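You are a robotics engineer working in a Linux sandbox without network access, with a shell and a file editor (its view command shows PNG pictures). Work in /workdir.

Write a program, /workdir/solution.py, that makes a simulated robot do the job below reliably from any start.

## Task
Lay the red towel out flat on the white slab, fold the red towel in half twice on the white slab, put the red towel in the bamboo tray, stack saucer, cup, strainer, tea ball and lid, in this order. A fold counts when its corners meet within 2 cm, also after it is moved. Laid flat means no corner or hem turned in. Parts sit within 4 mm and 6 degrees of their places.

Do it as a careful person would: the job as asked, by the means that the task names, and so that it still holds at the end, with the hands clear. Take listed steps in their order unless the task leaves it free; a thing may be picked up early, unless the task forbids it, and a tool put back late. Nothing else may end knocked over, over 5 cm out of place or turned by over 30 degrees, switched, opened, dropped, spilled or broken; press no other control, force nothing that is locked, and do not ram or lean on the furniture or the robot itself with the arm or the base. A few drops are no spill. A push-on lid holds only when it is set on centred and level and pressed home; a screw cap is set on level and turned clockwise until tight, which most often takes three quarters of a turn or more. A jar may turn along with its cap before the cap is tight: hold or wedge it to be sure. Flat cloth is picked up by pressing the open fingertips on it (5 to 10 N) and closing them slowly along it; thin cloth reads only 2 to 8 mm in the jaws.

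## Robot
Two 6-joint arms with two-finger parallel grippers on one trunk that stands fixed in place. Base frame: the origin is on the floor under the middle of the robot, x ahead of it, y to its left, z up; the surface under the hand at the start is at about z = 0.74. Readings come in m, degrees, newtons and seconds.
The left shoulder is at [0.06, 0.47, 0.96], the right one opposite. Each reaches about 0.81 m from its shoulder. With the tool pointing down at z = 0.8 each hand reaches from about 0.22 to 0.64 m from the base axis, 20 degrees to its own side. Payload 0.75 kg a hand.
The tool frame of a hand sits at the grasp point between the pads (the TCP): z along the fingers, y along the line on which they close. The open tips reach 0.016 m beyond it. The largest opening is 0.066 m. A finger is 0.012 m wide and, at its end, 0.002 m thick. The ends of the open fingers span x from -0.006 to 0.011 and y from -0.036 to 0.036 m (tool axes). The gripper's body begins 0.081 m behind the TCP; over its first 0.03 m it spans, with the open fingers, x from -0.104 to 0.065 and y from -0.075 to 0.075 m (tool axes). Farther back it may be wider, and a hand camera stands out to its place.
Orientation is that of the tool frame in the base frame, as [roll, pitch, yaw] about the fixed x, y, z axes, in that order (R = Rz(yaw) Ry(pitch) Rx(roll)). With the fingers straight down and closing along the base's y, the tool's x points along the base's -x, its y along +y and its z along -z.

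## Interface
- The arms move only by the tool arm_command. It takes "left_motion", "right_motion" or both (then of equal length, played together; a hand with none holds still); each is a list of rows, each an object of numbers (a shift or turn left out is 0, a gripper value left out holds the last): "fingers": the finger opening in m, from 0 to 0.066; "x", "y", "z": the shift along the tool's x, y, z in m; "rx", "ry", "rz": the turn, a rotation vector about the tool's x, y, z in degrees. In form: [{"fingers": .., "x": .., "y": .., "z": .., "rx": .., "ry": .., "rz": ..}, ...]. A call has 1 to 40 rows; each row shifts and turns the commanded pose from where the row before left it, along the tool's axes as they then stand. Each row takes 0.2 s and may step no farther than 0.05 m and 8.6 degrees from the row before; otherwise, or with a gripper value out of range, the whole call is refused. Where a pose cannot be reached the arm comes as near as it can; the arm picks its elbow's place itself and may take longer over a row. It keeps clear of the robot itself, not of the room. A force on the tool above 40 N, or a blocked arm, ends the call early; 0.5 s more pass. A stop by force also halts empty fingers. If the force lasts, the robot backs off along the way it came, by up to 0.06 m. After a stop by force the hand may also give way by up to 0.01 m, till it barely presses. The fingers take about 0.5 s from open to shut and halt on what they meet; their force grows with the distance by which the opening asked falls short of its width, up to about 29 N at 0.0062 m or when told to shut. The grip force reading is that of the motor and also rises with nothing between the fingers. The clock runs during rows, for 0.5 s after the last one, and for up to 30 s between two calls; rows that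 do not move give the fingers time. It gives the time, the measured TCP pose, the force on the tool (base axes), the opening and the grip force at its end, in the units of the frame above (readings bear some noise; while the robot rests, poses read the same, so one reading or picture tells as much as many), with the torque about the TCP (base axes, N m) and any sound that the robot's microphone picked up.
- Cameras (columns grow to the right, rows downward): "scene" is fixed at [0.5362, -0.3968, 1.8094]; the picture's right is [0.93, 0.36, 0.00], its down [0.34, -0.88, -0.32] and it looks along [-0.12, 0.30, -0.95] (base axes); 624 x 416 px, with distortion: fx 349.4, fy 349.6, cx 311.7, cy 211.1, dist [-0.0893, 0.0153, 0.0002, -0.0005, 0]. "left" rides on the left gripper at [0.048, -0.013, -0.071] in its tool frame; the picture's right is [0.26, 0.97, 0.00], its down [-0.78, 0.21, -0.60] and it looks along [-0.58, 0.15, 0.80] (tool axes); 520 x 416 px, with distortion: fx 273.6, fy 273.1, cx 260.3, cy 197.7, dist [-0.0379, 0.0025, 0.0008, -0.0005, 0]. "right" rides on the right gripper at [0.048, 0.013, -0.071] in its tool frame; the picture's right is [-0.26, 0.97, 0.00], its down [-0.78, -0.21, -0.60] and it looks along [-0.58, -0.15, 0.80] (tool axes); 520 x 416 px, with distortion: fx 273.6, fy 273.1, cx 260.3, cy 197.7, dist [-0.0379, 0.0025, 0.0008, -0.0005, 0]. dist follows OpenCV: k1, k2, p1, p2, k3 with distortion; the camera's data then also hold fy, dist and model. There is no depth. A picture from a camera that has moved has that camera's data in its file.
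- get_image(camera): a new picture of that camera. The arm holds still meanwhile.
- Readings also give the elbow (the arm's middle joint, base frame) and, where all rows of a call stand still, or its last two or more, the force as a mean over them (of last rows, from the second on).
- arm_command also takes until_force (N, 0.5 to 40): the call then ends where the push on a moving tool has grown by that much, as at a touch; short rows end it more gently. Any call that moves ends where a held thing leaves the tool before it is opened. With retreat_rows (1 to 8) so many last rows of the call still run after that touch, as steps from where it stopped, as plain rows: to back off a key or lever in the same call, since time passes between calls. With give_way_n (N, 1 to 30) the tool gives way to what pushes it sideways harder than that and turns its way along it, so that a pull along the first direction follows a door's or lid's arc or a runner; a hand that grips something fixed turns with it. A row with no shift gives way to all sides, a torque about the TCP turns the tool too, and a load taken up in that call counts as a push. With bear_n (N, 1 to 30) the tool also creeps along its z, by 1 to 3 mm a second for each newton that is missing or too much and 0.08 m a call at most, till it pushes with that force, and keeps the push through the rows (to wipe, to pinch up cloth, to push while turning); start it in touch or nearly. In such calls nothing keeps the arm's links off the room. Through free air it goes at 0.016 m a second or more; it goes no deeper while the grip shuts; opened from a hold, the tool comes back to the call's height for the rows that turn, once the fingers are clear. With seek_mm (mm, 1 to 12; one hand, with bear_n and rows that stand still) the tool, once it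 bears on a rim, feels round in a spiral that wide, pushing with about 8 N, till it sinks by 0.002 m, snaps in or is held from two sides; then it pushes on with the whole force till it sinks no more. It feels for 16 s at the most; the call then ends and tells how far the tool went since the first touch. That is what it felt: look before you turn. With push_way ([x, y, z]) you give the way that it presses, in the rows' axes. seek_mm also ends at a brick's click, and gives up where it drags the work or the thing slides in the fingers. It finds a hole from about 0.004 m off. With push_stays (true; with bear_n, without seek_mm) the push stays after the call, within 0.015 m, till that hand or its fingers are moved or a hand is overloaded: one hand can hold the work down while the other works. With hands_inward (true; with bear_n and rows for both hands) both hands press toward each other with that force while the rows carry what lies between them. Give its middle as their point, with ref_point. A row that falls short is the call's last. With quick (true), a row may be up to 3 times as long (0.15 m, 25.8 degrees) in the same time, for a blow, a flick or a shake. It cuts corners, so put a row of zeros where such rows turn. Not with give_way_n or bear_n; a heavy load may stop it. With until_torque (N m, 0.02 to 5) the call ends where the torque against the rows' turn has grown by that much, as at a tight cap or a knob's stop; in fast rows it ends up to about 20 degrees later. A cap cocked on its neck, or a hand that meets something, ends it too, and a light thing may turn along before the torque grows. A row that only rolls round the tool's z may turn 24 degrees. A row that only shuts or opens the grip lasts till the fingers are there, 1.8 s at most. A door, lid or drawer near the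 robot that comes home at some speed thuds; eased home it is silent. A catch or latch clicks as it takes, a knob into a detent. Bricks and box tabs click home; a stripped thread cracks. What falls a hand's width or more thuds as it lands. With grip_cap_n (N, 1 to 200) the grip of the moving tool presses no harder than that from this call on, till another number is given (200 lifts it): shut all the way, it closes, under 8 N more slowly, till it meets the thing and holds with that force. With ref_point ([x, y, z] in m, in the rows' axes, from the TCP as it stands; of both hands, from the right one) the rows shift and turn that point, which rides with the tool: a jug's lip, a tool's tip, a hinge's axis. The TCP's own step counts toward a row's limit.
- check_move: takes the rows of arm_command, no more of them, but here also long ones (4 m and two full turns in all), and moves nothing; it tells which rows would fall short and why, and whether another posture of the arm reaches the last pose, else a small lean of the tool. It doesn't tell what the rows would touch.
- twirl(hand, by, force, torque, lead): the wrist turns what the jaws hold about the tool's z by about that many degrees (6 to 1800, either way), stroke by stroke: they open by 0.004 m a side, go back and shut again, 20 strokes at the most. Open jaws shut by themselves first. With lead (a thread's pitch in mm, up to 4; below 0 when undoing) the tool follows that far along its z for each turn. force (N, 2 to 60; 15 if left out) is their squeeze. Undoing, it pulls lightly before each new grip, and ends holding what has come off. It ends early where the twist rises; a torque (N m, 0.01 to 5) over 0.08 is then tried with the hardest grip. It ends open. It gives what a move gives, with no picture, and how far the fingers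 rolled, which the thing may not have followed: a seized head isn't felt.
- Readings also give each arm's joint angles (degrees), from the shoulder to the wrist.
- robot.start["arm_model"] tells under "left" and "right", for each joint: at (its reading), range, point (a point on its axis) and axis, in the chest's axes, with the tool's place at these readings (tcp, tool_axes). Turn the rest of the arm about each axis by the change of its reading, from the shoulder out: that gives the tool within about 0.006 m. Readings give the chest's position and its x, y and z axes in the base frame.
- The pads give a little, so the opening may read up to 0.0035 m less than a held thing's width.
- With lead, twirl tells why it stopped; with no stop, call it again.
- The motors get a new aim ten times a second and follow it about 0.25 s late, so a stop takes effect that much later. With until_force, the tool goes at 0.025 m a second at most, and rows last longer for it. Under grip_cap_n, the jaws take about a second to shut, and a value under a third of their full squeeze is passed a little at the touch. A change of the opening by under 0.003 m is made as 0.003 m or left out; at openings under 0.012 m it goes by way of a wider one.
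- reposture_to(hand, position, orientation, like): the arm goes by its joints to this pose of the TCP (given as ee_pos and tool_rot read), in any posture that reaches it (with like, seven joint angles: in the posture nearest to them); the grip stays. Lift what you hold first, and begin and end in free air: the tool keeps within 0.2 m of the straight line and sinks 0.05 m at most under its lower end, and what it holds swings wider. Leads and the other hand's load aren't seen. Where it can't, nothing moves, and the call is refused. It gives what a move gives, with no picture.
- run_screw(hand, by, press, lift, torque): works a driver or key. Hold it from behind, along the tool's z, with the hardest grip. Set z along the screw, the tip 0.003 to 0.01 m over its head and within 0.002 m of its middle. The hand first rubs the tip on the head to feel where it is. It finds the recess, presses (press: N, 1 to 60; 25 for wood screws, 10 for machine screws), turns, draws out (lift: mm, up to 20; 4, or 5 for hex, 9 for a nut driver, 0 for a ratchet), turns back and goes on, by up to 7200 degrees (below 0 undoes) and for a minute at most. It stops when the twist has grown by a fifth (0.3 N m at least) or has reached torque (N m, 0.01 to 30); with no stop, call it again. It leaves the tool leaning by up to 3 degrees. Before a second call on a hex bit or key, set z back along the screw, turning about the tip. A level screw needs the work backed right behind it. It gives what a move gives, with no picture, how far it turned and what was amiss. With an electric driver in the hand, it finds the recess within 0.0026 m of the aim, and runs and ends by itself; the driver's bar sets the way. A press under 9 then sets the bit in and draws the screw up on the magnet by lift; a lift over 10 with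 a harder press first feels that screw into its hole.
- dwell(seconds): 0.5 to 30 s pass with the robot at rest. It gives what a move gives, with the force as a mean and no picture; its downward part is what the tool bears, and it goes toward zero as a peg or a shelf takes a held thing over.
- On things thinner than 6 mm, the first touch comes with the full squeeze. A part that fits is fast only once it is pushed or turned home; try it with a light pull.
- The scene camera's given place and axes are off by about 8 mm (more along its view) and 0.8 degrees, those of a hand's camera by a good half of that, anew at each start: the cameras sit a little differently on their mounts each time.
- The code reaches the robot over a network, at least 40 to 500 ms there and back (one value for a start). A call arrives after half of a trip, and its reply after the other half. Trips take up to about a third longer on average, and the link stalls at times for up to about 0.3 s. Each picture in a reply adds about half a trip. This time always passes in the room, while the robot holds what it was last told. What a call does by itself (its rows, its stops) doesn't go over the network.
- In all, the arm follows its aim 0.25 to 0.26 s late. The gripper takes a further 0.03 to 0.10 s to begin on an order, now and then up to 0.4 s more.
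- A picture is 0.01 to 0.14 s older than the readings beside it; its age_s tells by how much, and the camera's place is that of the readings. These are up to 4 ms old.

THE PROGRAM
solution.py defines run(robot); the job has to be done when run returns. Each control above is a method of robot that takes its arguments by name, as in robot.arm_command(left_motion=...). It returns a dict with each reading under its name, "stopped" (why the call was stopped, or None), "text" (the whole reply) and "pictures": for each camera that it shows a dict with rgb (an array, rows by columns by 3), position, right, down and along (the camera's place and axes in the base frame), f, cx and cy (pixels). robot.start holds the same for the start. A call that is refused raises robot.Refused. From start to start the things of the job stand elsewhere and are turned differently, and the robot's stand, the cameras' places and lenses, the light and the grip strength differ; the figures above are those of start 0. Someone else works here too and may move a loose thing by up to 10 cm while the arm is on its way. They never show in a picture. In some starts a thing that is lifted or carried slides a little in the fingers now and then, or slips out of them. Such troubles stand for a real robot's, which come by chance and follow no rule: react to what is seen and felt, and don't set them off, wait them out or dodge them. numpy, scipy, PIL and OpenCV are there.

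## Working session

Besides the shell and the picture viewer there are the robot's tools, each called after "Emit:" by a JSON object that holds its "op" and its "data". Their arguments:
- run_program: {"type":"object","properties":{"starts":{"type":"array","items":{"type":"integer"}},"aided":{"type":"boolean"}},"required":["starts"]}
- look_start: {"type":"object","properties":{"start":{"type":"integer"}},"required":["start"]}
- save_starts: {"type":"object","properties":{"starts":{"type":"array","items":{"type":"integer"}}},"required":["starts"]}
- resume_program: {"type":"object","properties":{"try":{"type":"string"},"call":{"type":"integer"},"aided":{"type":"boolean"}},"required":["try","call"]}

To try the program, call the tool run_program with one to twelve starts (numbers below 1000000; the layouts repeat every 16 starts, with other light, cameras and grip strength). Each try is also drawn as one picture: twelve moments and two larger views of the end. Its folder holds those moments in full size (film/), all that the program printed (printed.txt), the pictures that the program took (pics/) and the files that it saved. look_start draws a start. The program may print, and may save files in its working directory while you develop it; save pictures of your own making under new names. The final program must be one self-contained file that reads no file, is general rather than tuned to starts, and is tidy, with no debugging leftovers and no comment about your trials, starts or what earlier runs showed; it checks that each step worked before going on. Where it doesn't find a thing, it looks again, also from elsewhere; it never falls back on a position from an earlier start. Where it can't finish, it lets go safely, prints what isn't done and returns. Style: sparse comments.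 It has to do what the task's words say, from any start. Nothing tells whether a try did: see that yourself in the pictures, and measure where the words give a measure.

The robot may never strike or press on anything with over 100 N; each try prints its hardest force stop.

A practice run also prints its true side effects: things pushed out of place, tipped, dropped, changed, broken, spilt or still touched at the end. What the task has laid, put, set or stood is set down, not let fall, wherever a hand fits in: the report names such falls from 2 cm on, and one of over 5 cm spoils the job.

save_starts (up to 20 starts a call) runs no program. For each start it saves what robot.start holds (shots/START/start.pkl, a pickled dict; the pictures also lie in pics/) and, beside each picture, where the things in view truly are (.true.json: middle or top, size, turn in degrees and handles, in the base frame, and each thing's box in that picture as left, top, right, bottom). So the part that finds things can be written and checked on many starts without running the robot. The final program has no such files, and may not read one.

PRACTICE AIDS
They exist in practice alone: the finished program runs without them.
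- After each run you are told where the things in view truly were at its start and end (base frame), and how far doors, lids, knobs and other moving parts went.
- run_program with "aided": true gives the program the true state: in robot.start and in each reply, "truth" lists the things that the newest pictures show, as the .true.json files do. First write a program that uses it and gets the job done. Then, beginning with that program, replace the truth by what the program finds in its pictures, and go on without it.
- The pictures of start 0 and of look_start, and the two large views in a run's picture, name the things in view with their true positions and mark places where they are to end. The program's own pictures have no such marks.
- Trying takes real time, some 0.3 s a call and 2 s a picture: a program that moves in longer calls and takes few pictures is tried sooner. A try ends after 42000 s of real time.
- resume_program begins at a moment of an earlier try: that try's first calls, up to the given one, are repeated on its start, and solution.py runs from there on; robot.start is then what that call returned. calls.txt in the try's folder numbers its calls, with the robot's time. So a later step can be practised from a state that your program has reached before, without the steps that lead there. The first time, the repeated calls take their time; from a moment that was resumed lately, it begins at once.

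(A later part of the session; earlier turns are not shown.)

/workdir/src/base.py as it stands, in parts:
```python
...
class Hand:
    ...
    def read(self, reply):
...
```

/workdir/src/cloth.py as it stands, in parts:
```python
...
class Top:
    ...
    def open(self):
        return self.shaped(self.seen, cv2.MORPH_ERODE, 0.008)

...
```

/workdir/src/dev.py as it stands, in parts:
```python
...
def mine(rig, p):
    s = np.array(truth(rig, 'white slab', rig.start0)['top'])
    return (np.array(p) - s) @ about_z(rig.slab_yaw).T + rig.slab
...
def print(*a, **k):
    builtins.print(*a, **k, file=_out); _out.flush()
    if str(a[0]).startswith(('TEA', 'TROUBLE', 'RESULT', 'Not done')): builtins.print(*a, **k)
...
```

```bash
cd /workdir && cat > tu.py <<'E'
import glob,re,sys,collections
C=collections.Counter()
for f in sorted(glob.glob('runs/1[5-7]*/mine.txt')):
    if int(f[5:8])<155: continue
    L=open(f).read().split('\n'); seq=''
    for l in L:
        s=l.strip()
        if s.startswith('HEM'): seq+='h'
        elif s.startswith('angles') and '180.0, 180.0' not in s: seq+='a'
        elif s.startswith('TURN'): seq+='T'
        elif s.startswith('FLAT'): seq+='F'
        elif s.startswith('taut'): seq+='|'
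    seq=re.sub('a+','a',seq); seq=re.sub(r'\|+','|',seq)
    for m in re.finditer(r'[ha]+[TF|]?',seq):
        g=m.group(0); n=g.count('a')
        if n: C[(n,g[-1])]+=1
for k in sorted(C): print(k,C[k])
E
python3 tu.py
```

```text
(1, 'F') 64
(1, 'T') 6
(1, 'h') 2
(2, 'F') 27
(2, 'T') 20
(2, 'a') 3
(3, 'F') 4
(3, 'T') 4
(3, 'h') 1
(4, 'F') 2
(4, 'T') 1
(4, 'a') 1
(5, 'T') 2
(5, 'h') 1
```

```bash
cd /workdir && cat src/tray.py src/parts.py src/tea.py
```

```text
# ---------------------------------------------------------------- the tray

TRAY, WALL = (0.26, 0.2), 0.007


def find_box(top, mask, size):
    """Centre and heading of the rectangle of this size that mask fills best, and how well (1 at most)."""
    n = len(mask)
    inner = tuple(int(round(s / top.step)) | 1 for s in size[::-1])
    outer = tuple(s + 2 * int(0.012 / top.step) for s in inner)
    best = (-1.0, None, 0.0)
    for steps in (np.arange(-88.0, 90, 4), np.arange(-3, 3.1, 0.5)):
        for yaw in best[2] + steps:
            M = cv2.getRotationMatrix2D((n / 2, n / 2), -yaw, 1)
            level = cv2.warpAffine(mask.astype(np.float32), M, (n, n))
            a, b = (cv2.boxFilter(level, -1, k, normalize=False, borderType=cv2.BORDER_CONSTANT) for k in (inner, outer))
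            score = a / np.prod(inner) - 0.5 * (b - a) / (np.prod(outer) - np.prod(inner))
            if score.max() > best[0]:
                spot = np.argwhere(score > score.max() - 0.005).mean(0)
                best = (score.max(), top.places(cv2.invertAffineTransform(M) @ [spot[1], spot[0], 1]), yaw)
    return best[1], wrap(best[2] + 30, 180) - 30, best[0]


def tray_in(view, around):
    top = Top(view, around + 0.018 * UP, 0.4, 0.003)
    wood = top.seen & bamboo(cv2.GaussianBlur(top.rgb, (0, 0), 1))
    filled = ndimage.binary_fill_holes(top.shaped(wood | top.cloth, cv2.MORPH_CLOSE, 0.012))
    filled &= ndimage.distance_transform_edt(~top.shaped(wood, cv2.MORPH_OPEN, 0.009)) * top.step < 0.09
    centre, yaw, fit = find_box(top, np.where(top.seen, filled * (1 - 0.3 * top.cloth), 0.4), TRAY)
    print('   tray', centre, yaw, round(fit, 2)) #D
    return (at(centre, around[2]), yaw) if fit > 0.55 else None


def find_tray(rig):
    """Centre of the tray and heading of its long side."""
    h, beside = rig.right, rig.slab - [0, 0.38, 0]
    rough = tray_in(rig.look(), beside)
    spots = [rough[0] if rough else beside, beside + [0.1, -0.12, 0], beside + [0, 0.15, 0]]
    for _ in range(6):
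        spot = spots.pop(0)
        rig.go({h: (*carry(h, spot + [-0.08, 0, 0.33], 0, 0), OPEN)}, rest=1)
        found = tray_in(rig.look(h), spot)
        if found and dist(found[0], spot) < 0.04:
            return found
        spots = [found[0]] + spots if found else spots + [spot]
    raise Trouble('the tray was not found')


def slide_tray(rig, goal, within):
    """Draws the tray by the middle of its right rim to goal (centre, heading)."""
    h = rig.right
    for _ in range(5):
        now = find_tray(rig)
        if dist(now[0], goal[0]) < within and abs(now[1] - goal[1]) < 6:
            return
        stages = [[a + share * (b - a) for a, b in zip(now, goal)] for share in np.linspace(0, 1, 5)]
        (p, R), *path = [(c - (TRAY[1] - WALL) / 2 * direction(yaw + 90) + 0.011 * UP, tool(yaw)) for c, yaw in stages]
        rig.go({h: [(p + 0.1 * UP, R, 0.036), (p + 0.03 * UP,)]})
        rig.settle([h], 0.003)
        rig.go({h: (p,)}, step=0.012, free=False)
        rig.fingers([h], 0)
        if 0.003 < h.gap < 0.012:
            rig.tray_home = rig.tray_home or now
            rig.go({h: [(p + 0.002 * UP, R) for p, R in path]}, step=0.02, turn=4, free=False)
        rig.fingers([h], 0.024)
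        rig.go({h: (h.goal[0] + 0.1 * UP,)})
    raise Trouble('the tray could not be moved')


def aside(rig):
    """The tray's place while the towel is worked on."""
    return np.array([max(rig.slab[0] - 0.1, 0.36), min(-0.52, rig.slab[1] - 0.48), rig.table]), TOWARD


# ---------------------------------------------------------------- seeing the tea things

BOARD_TOP = 0.01
ROUND = np.array([direction(a) for a in range(0, 360, 6)])


class Part:
    """A round thing. Its rings are (radius, height over the foot, thickness, side on which green lies: 1 inside, -1 outside, 0 any).

    grip is (width, height, how far the fingertips go past it, force); seat is the foot's height over that of the part it stands in."""

    def __init__(self, name, radius, height, rings, grip=None, base=None, seat=0.0):
        self.name, self.radius, self.height, self.rings = name, radius, height, np.array(rings)
        self.grip, self.base, self.seat = grip, base, seat
        self.foot, self.home, self.axis, self.placed = None, None, UP, False


def tea_set():
    saucer = Part('saucer', 0.051, 0.0145, [(0.0504, 0.0145, 0.003, 1), (0.0272, 0.012, 0, 0)])
    cup = Part('cup', 0.031, 0.066, [(0.0273, 0.066, 0, -1), (0.031, 0.066, 0, 0)], (0.062, 0.06, 0.012, 22), saucer, 0.005)
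    strainer = Part('strainer', 0.0314, 0.043, [(0.0314, 0.043, 0.002, 0), (0.0231, 0.043, 0, 0)], (0.0628, 0.042, 0.006, 12), cup, 0.0255)
    ball = Part('tea ball', 0.013, 0.026, [(0.0123, 0.0113, 0, 0)], (0.026, 0.0113, 0.004, 6), strainer, 0.002)
    lid = Part('lid', 0.032, 0.033, [(0.0322, 0.01, 0.003, 0), (0.0083, 0.031, 0, 0)], (0.017, 0.024, 0.007, 22), strainer, 0.036)
    return saucer, cup, strainer, ball, lid


PARTS = SAUCER, CUP, STRAINER, BALL, LID = tea_set()


def greenness(rgb):
    r, g, b = np.moveaxis(rgb, -1, 0)
    return (g - np.maximum(r, b)) / (g + 0.1)


def likeness(top, part):
    """How much the surroundings of each point look like this part from above, and how much of them is seen."""
    def mean(image, inner, outer):
        r = np.hypot(*np.mgrid[-32:33, -32:33]) * top.step
        kernel = ((r >= inner) & (r <= outer)).astype(np.float32)
        total, area = (cv2.filter2D((m * top.seen).astype(np.float32), -1, kernel / kernel.sum(), borderType=cv2.BORDER_CONSTANT) for m in (image, 1))
        return np.maximum(total, 0) / np.maximum(area, 0.2)

    rgb = cv2.GaussianBlur(top.rgb, (0, 0), 0.6)
    green, light = np.clip(greenness(rgb) / 0.1, 0, 1), rgb.max(2)
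    grey = np.clip((0.25 - np.ptp(rgb, axis=2) / (light + 0.05)) / 0.1, 0, 1)
    slopes = [cv2.Sobel(np.log(rgb + 0.1), -1, *k) for k in ((1, 0), (0, 1))]
    edge = np.clip(np.sqrt(np.sum(np.square(slopes), (0, 3))) / 1.2, 0, 1)
    r = part.radius
    if part is CUP:
        score = mean(green, 0.027, 0.031) * mean((1 - green) * np.clip(light / 0.4, 0, 1), 0, 0.024)
    elif part is STRAINER:
        score = mean(grey, 0, r - 0.002) * mean(edge, r - 0.002, r + 0.002) * (1 - 0.8 * mean(edge, r + 0.007, r + 0.012)) * mean(edge, 0.012, 0.025) ** 0.5
    elif part is BALL:
        brown = np.clip(((rgb[..., 0] - rgb[..., 2]) / (light + 0.05) - 0.12) / 0.12, 0, 1) * (1 - green)
        score = mean(brown, 0, r - 0.002) * mean(edge, r - 0.002, r + 0.002) ** 0.5 * (1 - mean(np.clip(light / 0.8, 0, 1), r + 0.003, r + 0.012)) \
            * (1 - 0.7 * mean(brown, r + 0.003, r + 0.012))
    else:
        score = mean(green, 0, r - 0.002) - mean(green, r + 0.003, r + 0.01)
    return score, mean(1, 0, r) * cv2.blur(top.seen.astype(np.float32), (int(2 * r / top.step),) * 2) ** 2


def spot(views, part, centre, feet, taken=(), half=0.3):
    """The likeliest place of this part's foot, clear of the taken (place, radius), and its score."""
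    best = (None, 0.0)
    for z in feet:
        tops = [Top(v, at(centre, z + part.rings[0, 1]), half, 0.002) for v in views]
        scores, weights = np.array([likeness(top, part) for top in tops]).swapaxes(0, 1)
        score = (scores * weights).sum(0) / (weights.sum(0) + 0.1)
        places = tops[0].places(np.stack(np.meshgrid(*[np.arange(len(score))] * 2), -1))
        for p, r in taken:
            score[np.linalg.norm(places[..., :2] - p[:2], axis=2) < 0.8 * (r + part.radius)] = 0
        if score.max() > best[1]:
            best = (at(places.reshape(-1, 3)[score.argmax()], z), float(score.max()))
    return best


def upright(axis):
    """The least turn that takes z to axis."""
    normal = np.cross(UP, axis)
    return turned(unit(normal) * np.arctan2(np.linalg.norm(normal), axis[2]))


def ring_pixels(view, part, foot, axis, wider=0.0):
    """Where the rings show, for one foot or many."""
    toward = view.p - np.reshape(foot, (-1, 3)).mean(0)
    if part is BALL:
        return view.pixels((foot + part.rings[0, 1] * UP)[..., None, :] + (part.rings[0, 0] + wider) * ROUND @ upright(unit(toward - part.rings[0, 1] * UP)).T)
    out = ROUND @ upright(axis).T
    points = [(r + wider) * out + (z - thick * (out @ toward > r))[:, None] * axis for r, z, thick, _ in part.rings]
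    return view.pixels(foot[..., None, :] + np.concatenate(points))


def fit_rings(views, part, foot, axis=UP, reach=0.012, rise=0.003, lean=1.0):
    """Foot and axis for which the rings lie on edges, and the share of them that does (nan if they are out of sight).

    reach, rise and lean (degrees) tell how far off the first guess may be."""
    kinds = np.repeat(part.rings[:, 3], 60)

    def pose(z):
        return foot + z[:3] * [reach, reach, rise], turned(upright(axis) @ [*z[3:] * np.radians(lean), 0]) @ axis

    def strength(image, pixels, normals):
        step = sample(image, pixels - normals) - sample(image, pixels + normals)
        return np.where(kinds, np.maximum(2 * kinds * step[..., 3], 0), np.linalg.norm(step[..., :3], axis=-1))

    def normals_at(view, z):
        pixels = ring_pixels(view, part, *pose(z))
        along = (np.roll(pixels.reshape(-1, 60, 2), 1, 1) - np.roll(pixels.reshape(-1, 60, 2), -1, 1)).reshape(-1, 2)
        normals = along[:, ::-1] * [1, -1] / (np.linalg.norm(along, axis=1)[:, None] + 1e-9)
        return pixels, normals * np.sign(np.sum(normals * (ring_pixels(view, part, *pose(z), 0.001) - pixels), 1))[:, None]

    def shown(view, pixels):
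        return view.within(pixels, 3) & (sample(view.clear, pixels) > 0)

    images = []
    for view in views:
        rgb = cv2.GaussianBlur(view.rgb.astype(np.float32), (0, 0), 1.2) / view.white
        images.append(np.dstack([np.log(rgb + 0.1), greenness(rgb)]))
    pixel = min(np.linalg.norm(foot + part.height * UP - v.p) / v.f for v in views)
    steps = np.linspace(-1, 1, 2 * int(reach / pixel / 2) + 3)
    grid = np.array([(x, y, 0) for x in steps for y in steps])
    votes = np.zeros(len(grid))
    for view, image in zip(views, images):
        pixels = ring_pixels(view, part, foot + grid * reach, axis)
        votes += (np.sqrt(np.minimum(strength(image, pixels, 2 * normals_at(view, np.zeros(5))[1]), 0.8)) * shown(view, pixels)).sum(1)
    z = np.r_[grid[votes.argmax()], 0, 0]
    for gate in (8, 5, 4) if part is BALL else (8, 5, 3, 2):
        found = []
        for view, image in zip(views, images):
            pixels, normals = normals_at(view, z)
            offsets = np.arange(-gate, gate + 0.1, 0.5)
            profile = strength(image, pixels + offsets[:, None, None] * normals, normals)
            k = np.clip(np.argmax(profile * (1 - 0.4 * (offsets[:, None] / gate) ** 2), 0), 1, len(offsets) - 2)
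            before, peak, after = (profile[k + d, np.arange(len(k))] for d in (-1, 0, 1))
            shift = np.clip(0.5 * (before - after) / np.minimum(before - 2 * peak + after, -1e-6), -2, 2)
            edges = pixels + (offsets[k] + 0.5 * shift)[:, None] * normals
            seen = shown(view, pixels + gate * normals) & shown(view, pixels - gate * normals)
            found.append((view, edges, normals, seen, seen & (peak > 0.05) & (np.abs(shift) < 2)))

        def misses(z):
            return np.concatenate([np.sum((ring_pixels(view, part, *pose(z)) - edges) * normals, 1)[keep] for view, edges, normals, _, keep in found])

        if sum(f[3][:60].sum() for f in found) < 12:
            return foot, axis, np.nan
        if not any(f[4].any() for f in found):
            return foot, axis, 0.0
        z = robust_fit(misses, z, max(gate / 3, 1.0), 3)
    on = [keep & (np.abs(np.sum((ring_pixels(view, part, *pose(z)) - edges) * normals, 1)) < 0.65 * gate) for view, edges, normals, _, keep in found]
    seen = np.sum([f[3] for f in found], 0).reshape(-1, 60).sum(1)
    weights = np.array([3, 1])[:len(seen)]
    return *pose(z), float(np.sum(on, 0).reshape(-1, 60).sum(1) @ weights / (seen @ weights))


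def measure(views, part, guess, levels, reach=0.012):
    """Foot, axis and support of a part near guess: level at one of these heights, the likeliest first, or leaning on something."""
    fits = [(*fit[:2], fit[2] - 0.04 * (k > 0)) for k, z in enumerate(levels) for fit in [fit_rings(views, part, at(guess, z), UP, reach, 0.0004, 0.4)]]
    if part is not BALL and not part.placed and not any(fit[2] > (0.85 if part is LID else 0.7) for fit in fits):
        axes = [UP] + [turned(0.3 * direction(a)) @ UP for a in range(0, 360, 60)]
        fits += [(*fit[:2], fit[2] - 0.1) for axis in axes for fit in [fit_rings(views, part, guess + 0.003 * UP, axis, reach, 0.005, 8.0)]]
    return max(fits, key=lambda fit: np.nan_to_num(fit[2]))


def on_board(view, foot):
    top = Top(view, foot, 0.035, 0.002)
    r, _, b = np.moveaxis(top.rgb, -1, 0)
    ring = foot + np.concatenate([0.022 * ROUND, 0.03 * ROUND])
    return top.value((r < 0.6) & (r - b < 0.2 * r + 0.01) & top.seen, ring).sum() > 0.4 * top.value(top.seen, ring).sum()


def ball_in(view, floor):
    """The tea ball's foot on the strainer's floor, or None."""
    top = Top(view, floor + BALL.rings[0, 1] * UP, 0.025, 0.0005)
    r, _, b = np.moveaxis(cv2.GaussianBlur(top.rgb, (0, 0), 1.5), -1, 0)
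    brown = (r - b) / (r + 0.05)
    if top.value(brown, floor + 0.003 * ROUND).mean() < 0.065:
        return None
    spots = floor + np.concatenate([k * ROUND for k in np.arange(0, 0.008, 0.0005)])
    inner, outer = (top.value(brown, spots[:, None] + k * ROUND) for k in (0.012, 0.0145))
    return spots[np.argmax(np.sqrt(np.maximum(inner - outer, 0)).mean(1))]


# ---------------------------------------------------------------- stacking the tea things

OVERVIEWS = [(0.25, 0.3, 0), (0.42, 0.24, 0), (0.4, 0.42, -30), (0.27, 0.16, 0), (0.5, 0.36, 0), (0.28, 0.44, 0)]
STAND = (0.185, 0.095)      # front of the robot's platform, and its top over the table


def hide(view, points):
    pixels = view.pixels(points)
    pixels = pixels[pixels[:, 0] > -1e3]
    if len(pixels) > 2:
        cv2.fillConvexPoly(view.clear, cv2.convexHull(pixels.round().astype(np.int32)), 0)


def look_past(rig, h):
    """A view with the fingers masked as they stand, and with them what they hold, which is measured anew."""
    view = rig.look(h)
    tip, R = h.pose
    ends = np.array([[(x, y, z) for x in xs for y in (-0.001, thick)] for xs, thick, z in (((-0.007, 0.007), 0.003, 0.001), ((-0.028, 0.024), 0.034, -0.07))])
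    view.clear[:] = 1
    for side in (-1, 1):
        hide(view, tip + (np.linspace(*ends, 15).reshape(-1, 3) + [0, h.gap / 2, 0]) * [1, side, 1] @ R.T)
    if h.load:
        part, foot, axis = h.load[0], tip + R @ h.load[1], R @ h.load[2]
        if part is not BALL:
            fits = [fit_rings([view], part, foot, axis, *doubt) for doubt in ((0.004, 0.0015, 0.2), (0.01, 0.004, 8.0))]
            fit = fits[int(np.nan_to_num(fits[1][2]) > np.nan_to_num(fits[0][2]) + 0.15)]
            if np.linalg.norm(fit[0] - foot) > 0.0025 or fit is fits[1] or not fit[2] > 0.55: print('   in hand', ((fit[0] - foot) * 1000).round(1), np.degrees(fit[1] - axis).round(1), np.round([f[2] for f in fits], 2), h.gap, off_truth(rig, part, *fit[:2])) #D
            if fit[2] > 0.5:
                foot, axis = fit[:2]
                h.load = (part, R.T @ (foot - tip), R.T @ axis)
        hide(view, np.concatenate([foot + z * axis + (part.radius + 0.001) * ROUND @ upright(axis).T for z in (0, part.rings[0, 1])]))
    return view


def room(rig, h, tip, R, gap, but):
    """Least distance from the hand in this pose to the tea things, the table and the robot's platform."""
    centres, radii = h.balls(tip, R, gap)
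    gaps = [np.hypot(np.maximum(centres[:, 0] - STAND[0], 0), np.maximum(centres[:, 2] - rig.table - STAND[1], 0)) - radii,
            (centres[:, 2] - radii - rig.table - BOARD_TOP)[radii > 0.012]]
    for part in PARTS:
        if part.foot is not None and part not in but:
            aside = np.linalg.norm(centres[:, :2] - part.foot[:2], axis=1) - part.radius
            gaps.append(np.hypot(np.maximum(aside, 0), np.maximum(centres[:, 2] - part.foot[2] - part.height, 0)) - radii)
    return float(np.concatenate(gaps).min())


def under(part):
    return [part] + (under(part.base) if part.base else [])


def seat_of(part):
    return at(part.base.foot, SAUCER.foot[2] + sum(p.seat for p in under(part)))


def gripping(part, foot, axis, yaw, tilt):
    R = upright(axis) @ tool(yaw, tilt)
    return foot + part.grip[1] * axis + part.grip[2] * R[:, 2], R


def opening(part):
    return min(OPEN, part.grip[0] + 0.02)


def plan_grip(rig, h, part):
    """Yaw and tilt of the grip, and the yaw at the stack, that leave the most room and are nearest to upright."""
    def best_yaw(foot, axis, tilt, but):
        ways = []
        for off in range(-90, 91, 15):
            tip, R = gripping(part, foot, axis, h.bearing(foot) + off, tilt)
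            poses = [tip, tip + 0.03 * UP + 0.02 * R[:, 0], tip + 0.06 * UP]
            if all(h.reaches(p, R, 1.5) for p in poses):
                free = min(room(rig, h, p, R, opening(part), but) for p in poses)
                ways.append((min(free, 0.012) + min(free, 0.002) * 4 - 4e-5 * abs(off), h.bearing(foot) + off))
        return max(ways, default=(-1, 0))

    plans = []
    for tilt in range(-9, 50, 3):
        (a, yaw), (b, yaw_there) = best_yaw(part.foot, part.axis, tilt, under(part) if stacked(part, 0.03) else [part]), best_yaw(seat_of(part), UP, tilt, under(part))
        plans.append((a + b - 2e-4 * abs(tilt), yaw, tilt, yaw_there))
    if max(plans)[0] < 0:
        raise Trouble(f'the {part.name} cannot be gripped where it is')
    return max(plans)[1:]


def stacked(part, within):
    return part.base is not None and part.base.foot is not None and dist(part.foot, part.base.foot) < within


def seated(part, within):
    return stacked(part, within) and part.axis[2] > np.cos(np.radians(5)) and abs(part.foot[2] - seat_of(part)[2]) < 0.0035


def has(h, part):
    return -0.0055 < h.gap - part.grip[0] < 0.0025


def move(rig, h, path, **options):
    """Raises Slip if the hand loses its load on the way."""
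    for _ in range(2):
        played = rig.go({h: path}, **options)
        if h.load and not has(h, h.load[0]):
            raise Slip
        if played or not h.load:
            break
        path = path[-2:]


def travel(rig, h, tip, R):
    """Up, across over the tea things, and down. A load stays as low as it can."""
    now, R_now = h.goal
    gap, floor, clearance = (None, 0.015, np.linalg.norm(h.load[1]) + 0.02) if h.load else (OPEN, 0.08, 0.03)
    passed = [p for p in PARTS if p.foot is not None and min(dist(p.foot, q) for q in np.linspace(now, tip, 20)) < p.radius + 0.065]
    height = max([p.foot[2] + p.height for p in passed] + [rig.table + floor]) + clearance
    if dist(now, tip) < 0.04 and np.linalg.norm(turn_between(R_now, R)) < 0.3:
        move(rig, h, [(tip, R, gap)], step=0.02, rest=1)
    else:
        move(rig, h, [(at(now, max(now[2], height)), None, gap), (at(tip, max(tip[2], height)), R), (tip, R)], step=0.025, rest=1)


def likeliest(rig, views, part, centre, half, in_turn=True):
    """The part's foot: on the table or the board, clear of the others, or in its seat if that is ready."""
    taken = [(p.foot, p.radius) for p in PARTS if p.foot is not None and p is not part]
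    found = [spot(views, part, centre, (rig.table, rig.table + BOARD_TOP), taken, half)]
    if in_turn and part.base:
        foot, score = spot(views, part, seat_of(part), [seat_of(part)[2]], (), 0.07)
        found += [(foot, score)] * (foot is not None and dist(foot, seat_of(part)) < 0.025)
    if in_turn: print('   spot', part.name, found) #D
    return max(found, key=lambda f: f[1])[0]


def search(rig, h, parts, views=3):
    """Finds these parts in pictures from above."""
    seen = []
    for x, y, yaw in OVERVIEWS[:views]:
        travel(rig, h, np.array([x, y, rig.table + 0.3]), tool(yaw))
        seen.append(look_past(rig, h))
    for part in parts:
        part.foot, part.axis = None, UP
    for part in sorted(parts, key=[SAUCER, CUP, LID, STRAINER, BALL].index):
        part.foot = likeliest(rig, seen, part, (0.5, 0.3), 0.34, len(parts) == 1)


def inspect(rig, h, part, R=None):
    """A close look at the part where it was last seen. Gives the view if it is there, and updates its pose."""
    for again in range(2):
        inside = part is BALL and stacked(part, 0.02)
        top = part.foot + (STRAINER.height if inside else part.height) * UP
        R = h.lean(top + 0.05 * UP) if R is None else R
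        if h.load:
            tip = top + R @ [0.025, 0.08, -0.12]
        else:
            tip = top + R @ ([0.03, 0, -0.12] if part is SAUCER else [0, 0, -0.085] if inside else [0.012, 0, -0.07])
        travel(rig, h, at(tip, max(tip[2], rig.table + 0.18 * bool(h.load))), R)
        view = look_past(rig, h)
        if inside:
            part.foot = ball_in(view, seat_of(part))
            if part.foot is not None: print('   ball', ((part.foot - seat_of(part)) * 1000).round(1), off_truth(rig, part, part.foot, UP)) #D
            return None if part.foot is None else view
        levels = [seat_of(part)[2]] if stacked(part, 0.012) else sorted([rig.table, rig.table + BOARD_TOP], key=lambda z: abs(z - part.foot[2]))
        if part is BALL:
            levels = [rig.table + BOARD_TOP * on_board(view, part.foot)]
        foot, axis, support = measure([view], part, part.foot, levels[:1] if h.load and not again else levels)
        if not support > 0.75 or stacked(part, 0.02): print('   see', part.name, foot, 'tilt %.0f support %.2f' % (np.degrees(np.arccos(axis[2])), support), off_truth(rig, part, foot, axis)) #D
        if support > 0.58:
            if not (h.load and dist(foot, part.foot) < 0.003):
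                part.foot, part.axis = foot, axis
            return view
        guess = likeliest(rig, [view], part, part.foot, 0.15)
        if guess is None or dist(guess, part.foot) < 0.005:
            return None
        part.foot, part.axis = guess, UP


def locate(rig, h, part, R=None):
    for views in (0, 3, 6):
        if views:
            search(rig, h, [part], views)
        view = part.foot is not None and inspect(rig, h, part, R)
        if view:
            return view
    raise Trouble(f'the {part.name} was not found')


def pick(rig, h, part):
    """Grips and lifts the part, and gives the yaw for the hand at the stack; None if it has to be tried again."""
    yaw, tilt, yaw_there = plan_grip(rig, h, part)
    tip, R = gripping(part, part.foot, part.axis, yaw, tilt)
    wide = part.grip[0] > 0.05
    back = 0.02 * wide * unit(R[:, 0] - R[:, 0] @ part.axis * part.axis)
    travel(rig, h, tip + back + (part.height - part.grip[1] + part.grip[2] + 0.02) * part.axis, R)
    foot, _, support = fit_rings([look_past(rig, h)], part, part.foot, part.axis, 0.006, 0.0004, 0.4)
    if not support > 0.5:
        print('   above', ((foot - part.foot) * 1000).round(1), round(support, 2)) #D
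        return None
    tip = gripping(part, foot, part.axis, yaw, tilt)[0]
    rig.go({h: [(None, None, opening(part)), (tip + back, R)]}, step=0.008)
    if wide:
        rig.settle([h], 0.001, 4, 0.002)
        rig.go({h: (tip, R)}, step=0.006)
    rig.settle([h], 0.0015, 5, 0.001 if part is BALL else 0.002)
    rig.settle([h], 0.0022, 8, 0.0016 if part is BALL else 0.0025)
    e = h.tip - tip #D
    rig.fingers([h], 0, grip_cap_n=part.grip[3])
    print('   at grip', (e * 1000).round(1), 'tilt', tilt, 'gap', h.gap, rig.last[h.name + '_grip_force']) #D
    if not has(h, part):
        rig.fingers([h], opening(part))
        rig.go({h: (h.goal[0] + 0.05 * UP,)}, step=0.012)
        return None
    tip, R = h.pose
    pad = R.T @ (foot + part.grip[1] * part.axis - tip) * [1, 0, 1]
    h.load = (part, pad - part.grip[1] * R.T @ part.axis, R.T @ part.axis)
    part.home = foot
    move(rig, h, [(h.goal[0] + 0.03 * UP,)], step=0.01)
    part.foot = None
    return yaw_there


def holding(h, target, yaw):
    """The pose that holds the load level with its foot at target."""
    level = upright(h.goal[1] @ h.load[2]).T @ h.goal[1]
    R = about_z(np.radians(yaw + 90 - heading(level[:, 1]))) @ level
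    return target - R @ h.load[1], R


def place(rig, h, yaw, bias):
    """Lets the held part go just over its seat."""
    part = h.load[0]
    base, mouth = part.base, part.base.height - part.seat

    def over(height):
        return holding(h, seat_of(part) + bias + height * UP, yaw)

    for k in range(4):
        known = base.foot
        from_afar = k or part is not CUP and dist(h.tip, known) > 0.015
        if from_afar:
            locate(rig, h, base, over(0)[1])
        if dist(base.foot, known) > 0.003:
            print('   base moved', ((base.foot - known) * 1000).round(1)) #D
            yaw = yaw + h.bearing(base.foot) - h.bearing(known)
            for p in under(base)[1:]:
                p.foot = p.foot + at(base.foot - known, 0)
        travel(rig, h, *over(mouth + 0.012))
        foot, _, support = fit_rings([look_past(rig, h)], SAUCER, SAUCER.foot, UP, 0.004, 0.0004, 0.4)
        print('   low', ((foot - SAUCER.foot) * 1000).round(1), round(support, 2)) #D
        if support > 0.6 and dist(foot, SAUCER.foot) < 0.0025 or from_afar and not support < 0.15:
            break
        move(rig, h, [(h.goal[0] + 0.04 * UP,)])
    move(rig, h, [over(mouth + 0.004)], step=0.006)
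    rig.settle([h], 0.001, 5, 0.002)
    tip, R = over(0.004 if part is LID else 0.003)
    rim = seat_of(part)[2] + mouth
    tip[2] = {BALL: rim - 0.0125 + 0.012 * abs(R[2, 0]), STRAINER: rim + 0.002 + 0.006 * abs(R[2, 0])}.get(part, tip[2])
    move(rig, h, [(tip, R)], step=0.006)
    rig.settle([h], 0.0008 if part is CUP else 0.0012, 8, 0.002)
    rig.settle([h], 0.002, 6, 0.003)
    print('   down', ((h.tip - over(0)[0]) * 1000).round(1), h.force) #D
    rig.look(h, 'down') #D
    rig.fingers([h], min(OPEN, part.grip[0] + (0.0025 if part is BALL else 0.012)))
    if part is BALL:
        rig.fingers([h], 0.02)
    h.load, part.foot, part.axis = None, seat_of(part), UP
    rig.go({h: (tip + 0.04 * UP,)}, step=0.008)


def set_down(rig, h, spot):
    part = h.load[0]
    travel(rig, h, *holding(h, spot + 0.02 * UP, h.bearing(spot)))
    move(rig, h, [holding(h, spot + 0.001 * UP, h.bearing(spot))], step=0.006)
    rig.settle([h], 0.003, 4, 0.001)
    rig.fingers([h], min(part.grip[0] + 0.014, OPEN))
    h.load, part.foot = None, spot
    rig.go({h: (h.goal[0] + 0.04 * UP,)}, step=0.01)


def stack(rig):
    h = rig.left
    if not CUP.placed:
        search(rig, h, PARTS)
        locate(rig, h, SAUCER)
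    vacant = []
    for part in [p for p in PARTS[1:] if not p.placed]:
        print(part.name, rig.last['clock']) #D
        inward = at(SAUCER.foot - part.base.foot, 0)
        bias = unit(inward) * min(np.linalg.norm(inward), 0.001) * (part is STRAINER)
        for k in range(8):
            view = locate(rig, h, part)
            if part is CUP and stacked(CUP, 0.02):
                foot, _, support = fit_rings([view], SAUCER, SAUCER.foot, UP, 0.005, 0.0004, 0.4)
                SAUCER.foot = foot if support > 0.5 else SAUCER.foot
                print('   cup off', ((CUP.foot - SAUCER.foot) * 1000).round(1), round(support, 2)) #D
                bias = bias - 0.7 * at(CUP.foot - SAUCER.foot, 0) * seated(CUP, 0.004)
            if seated(part, {CUP: 0.0016 if k < 3 else 0.0033, BALL: 0.012}.get(part, 0.004)):
                part.placed = True
                break
            vacant += [part.foot] * (part in (CUP, STRAINER))
            try:
                yaw = pick(rig, h, part)
                spots = [p for p in vacant if all(q.foot is None or dist(p, q.foot) > q.radius + 0.04 for q in PARTS)]
                if yaw is not None and part is BALL and spots:
                    vacant = []     # set down once, the ball rocks onto its flat side and later lands without a leap
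                    set_down(rig, h, min(spots, key=lambda p: dist(p, h.shoulder)))
                    rig.look(h, 'rest0') #D
                    rig.robot.dwell(seconds=20)
                elif yaw is not None:
                    place(rig, h, yaw, bias)
            except Slip:
                print('   SLIP', h.gap, h.tip) #D
                h.load, part.foot, part.axis = None, seat_of(part) if dist(h.tip, seat_of(part)) < 0.02 else None, UP
        else:
            raise Trouble(f'the {part.name} is not in its place')
```

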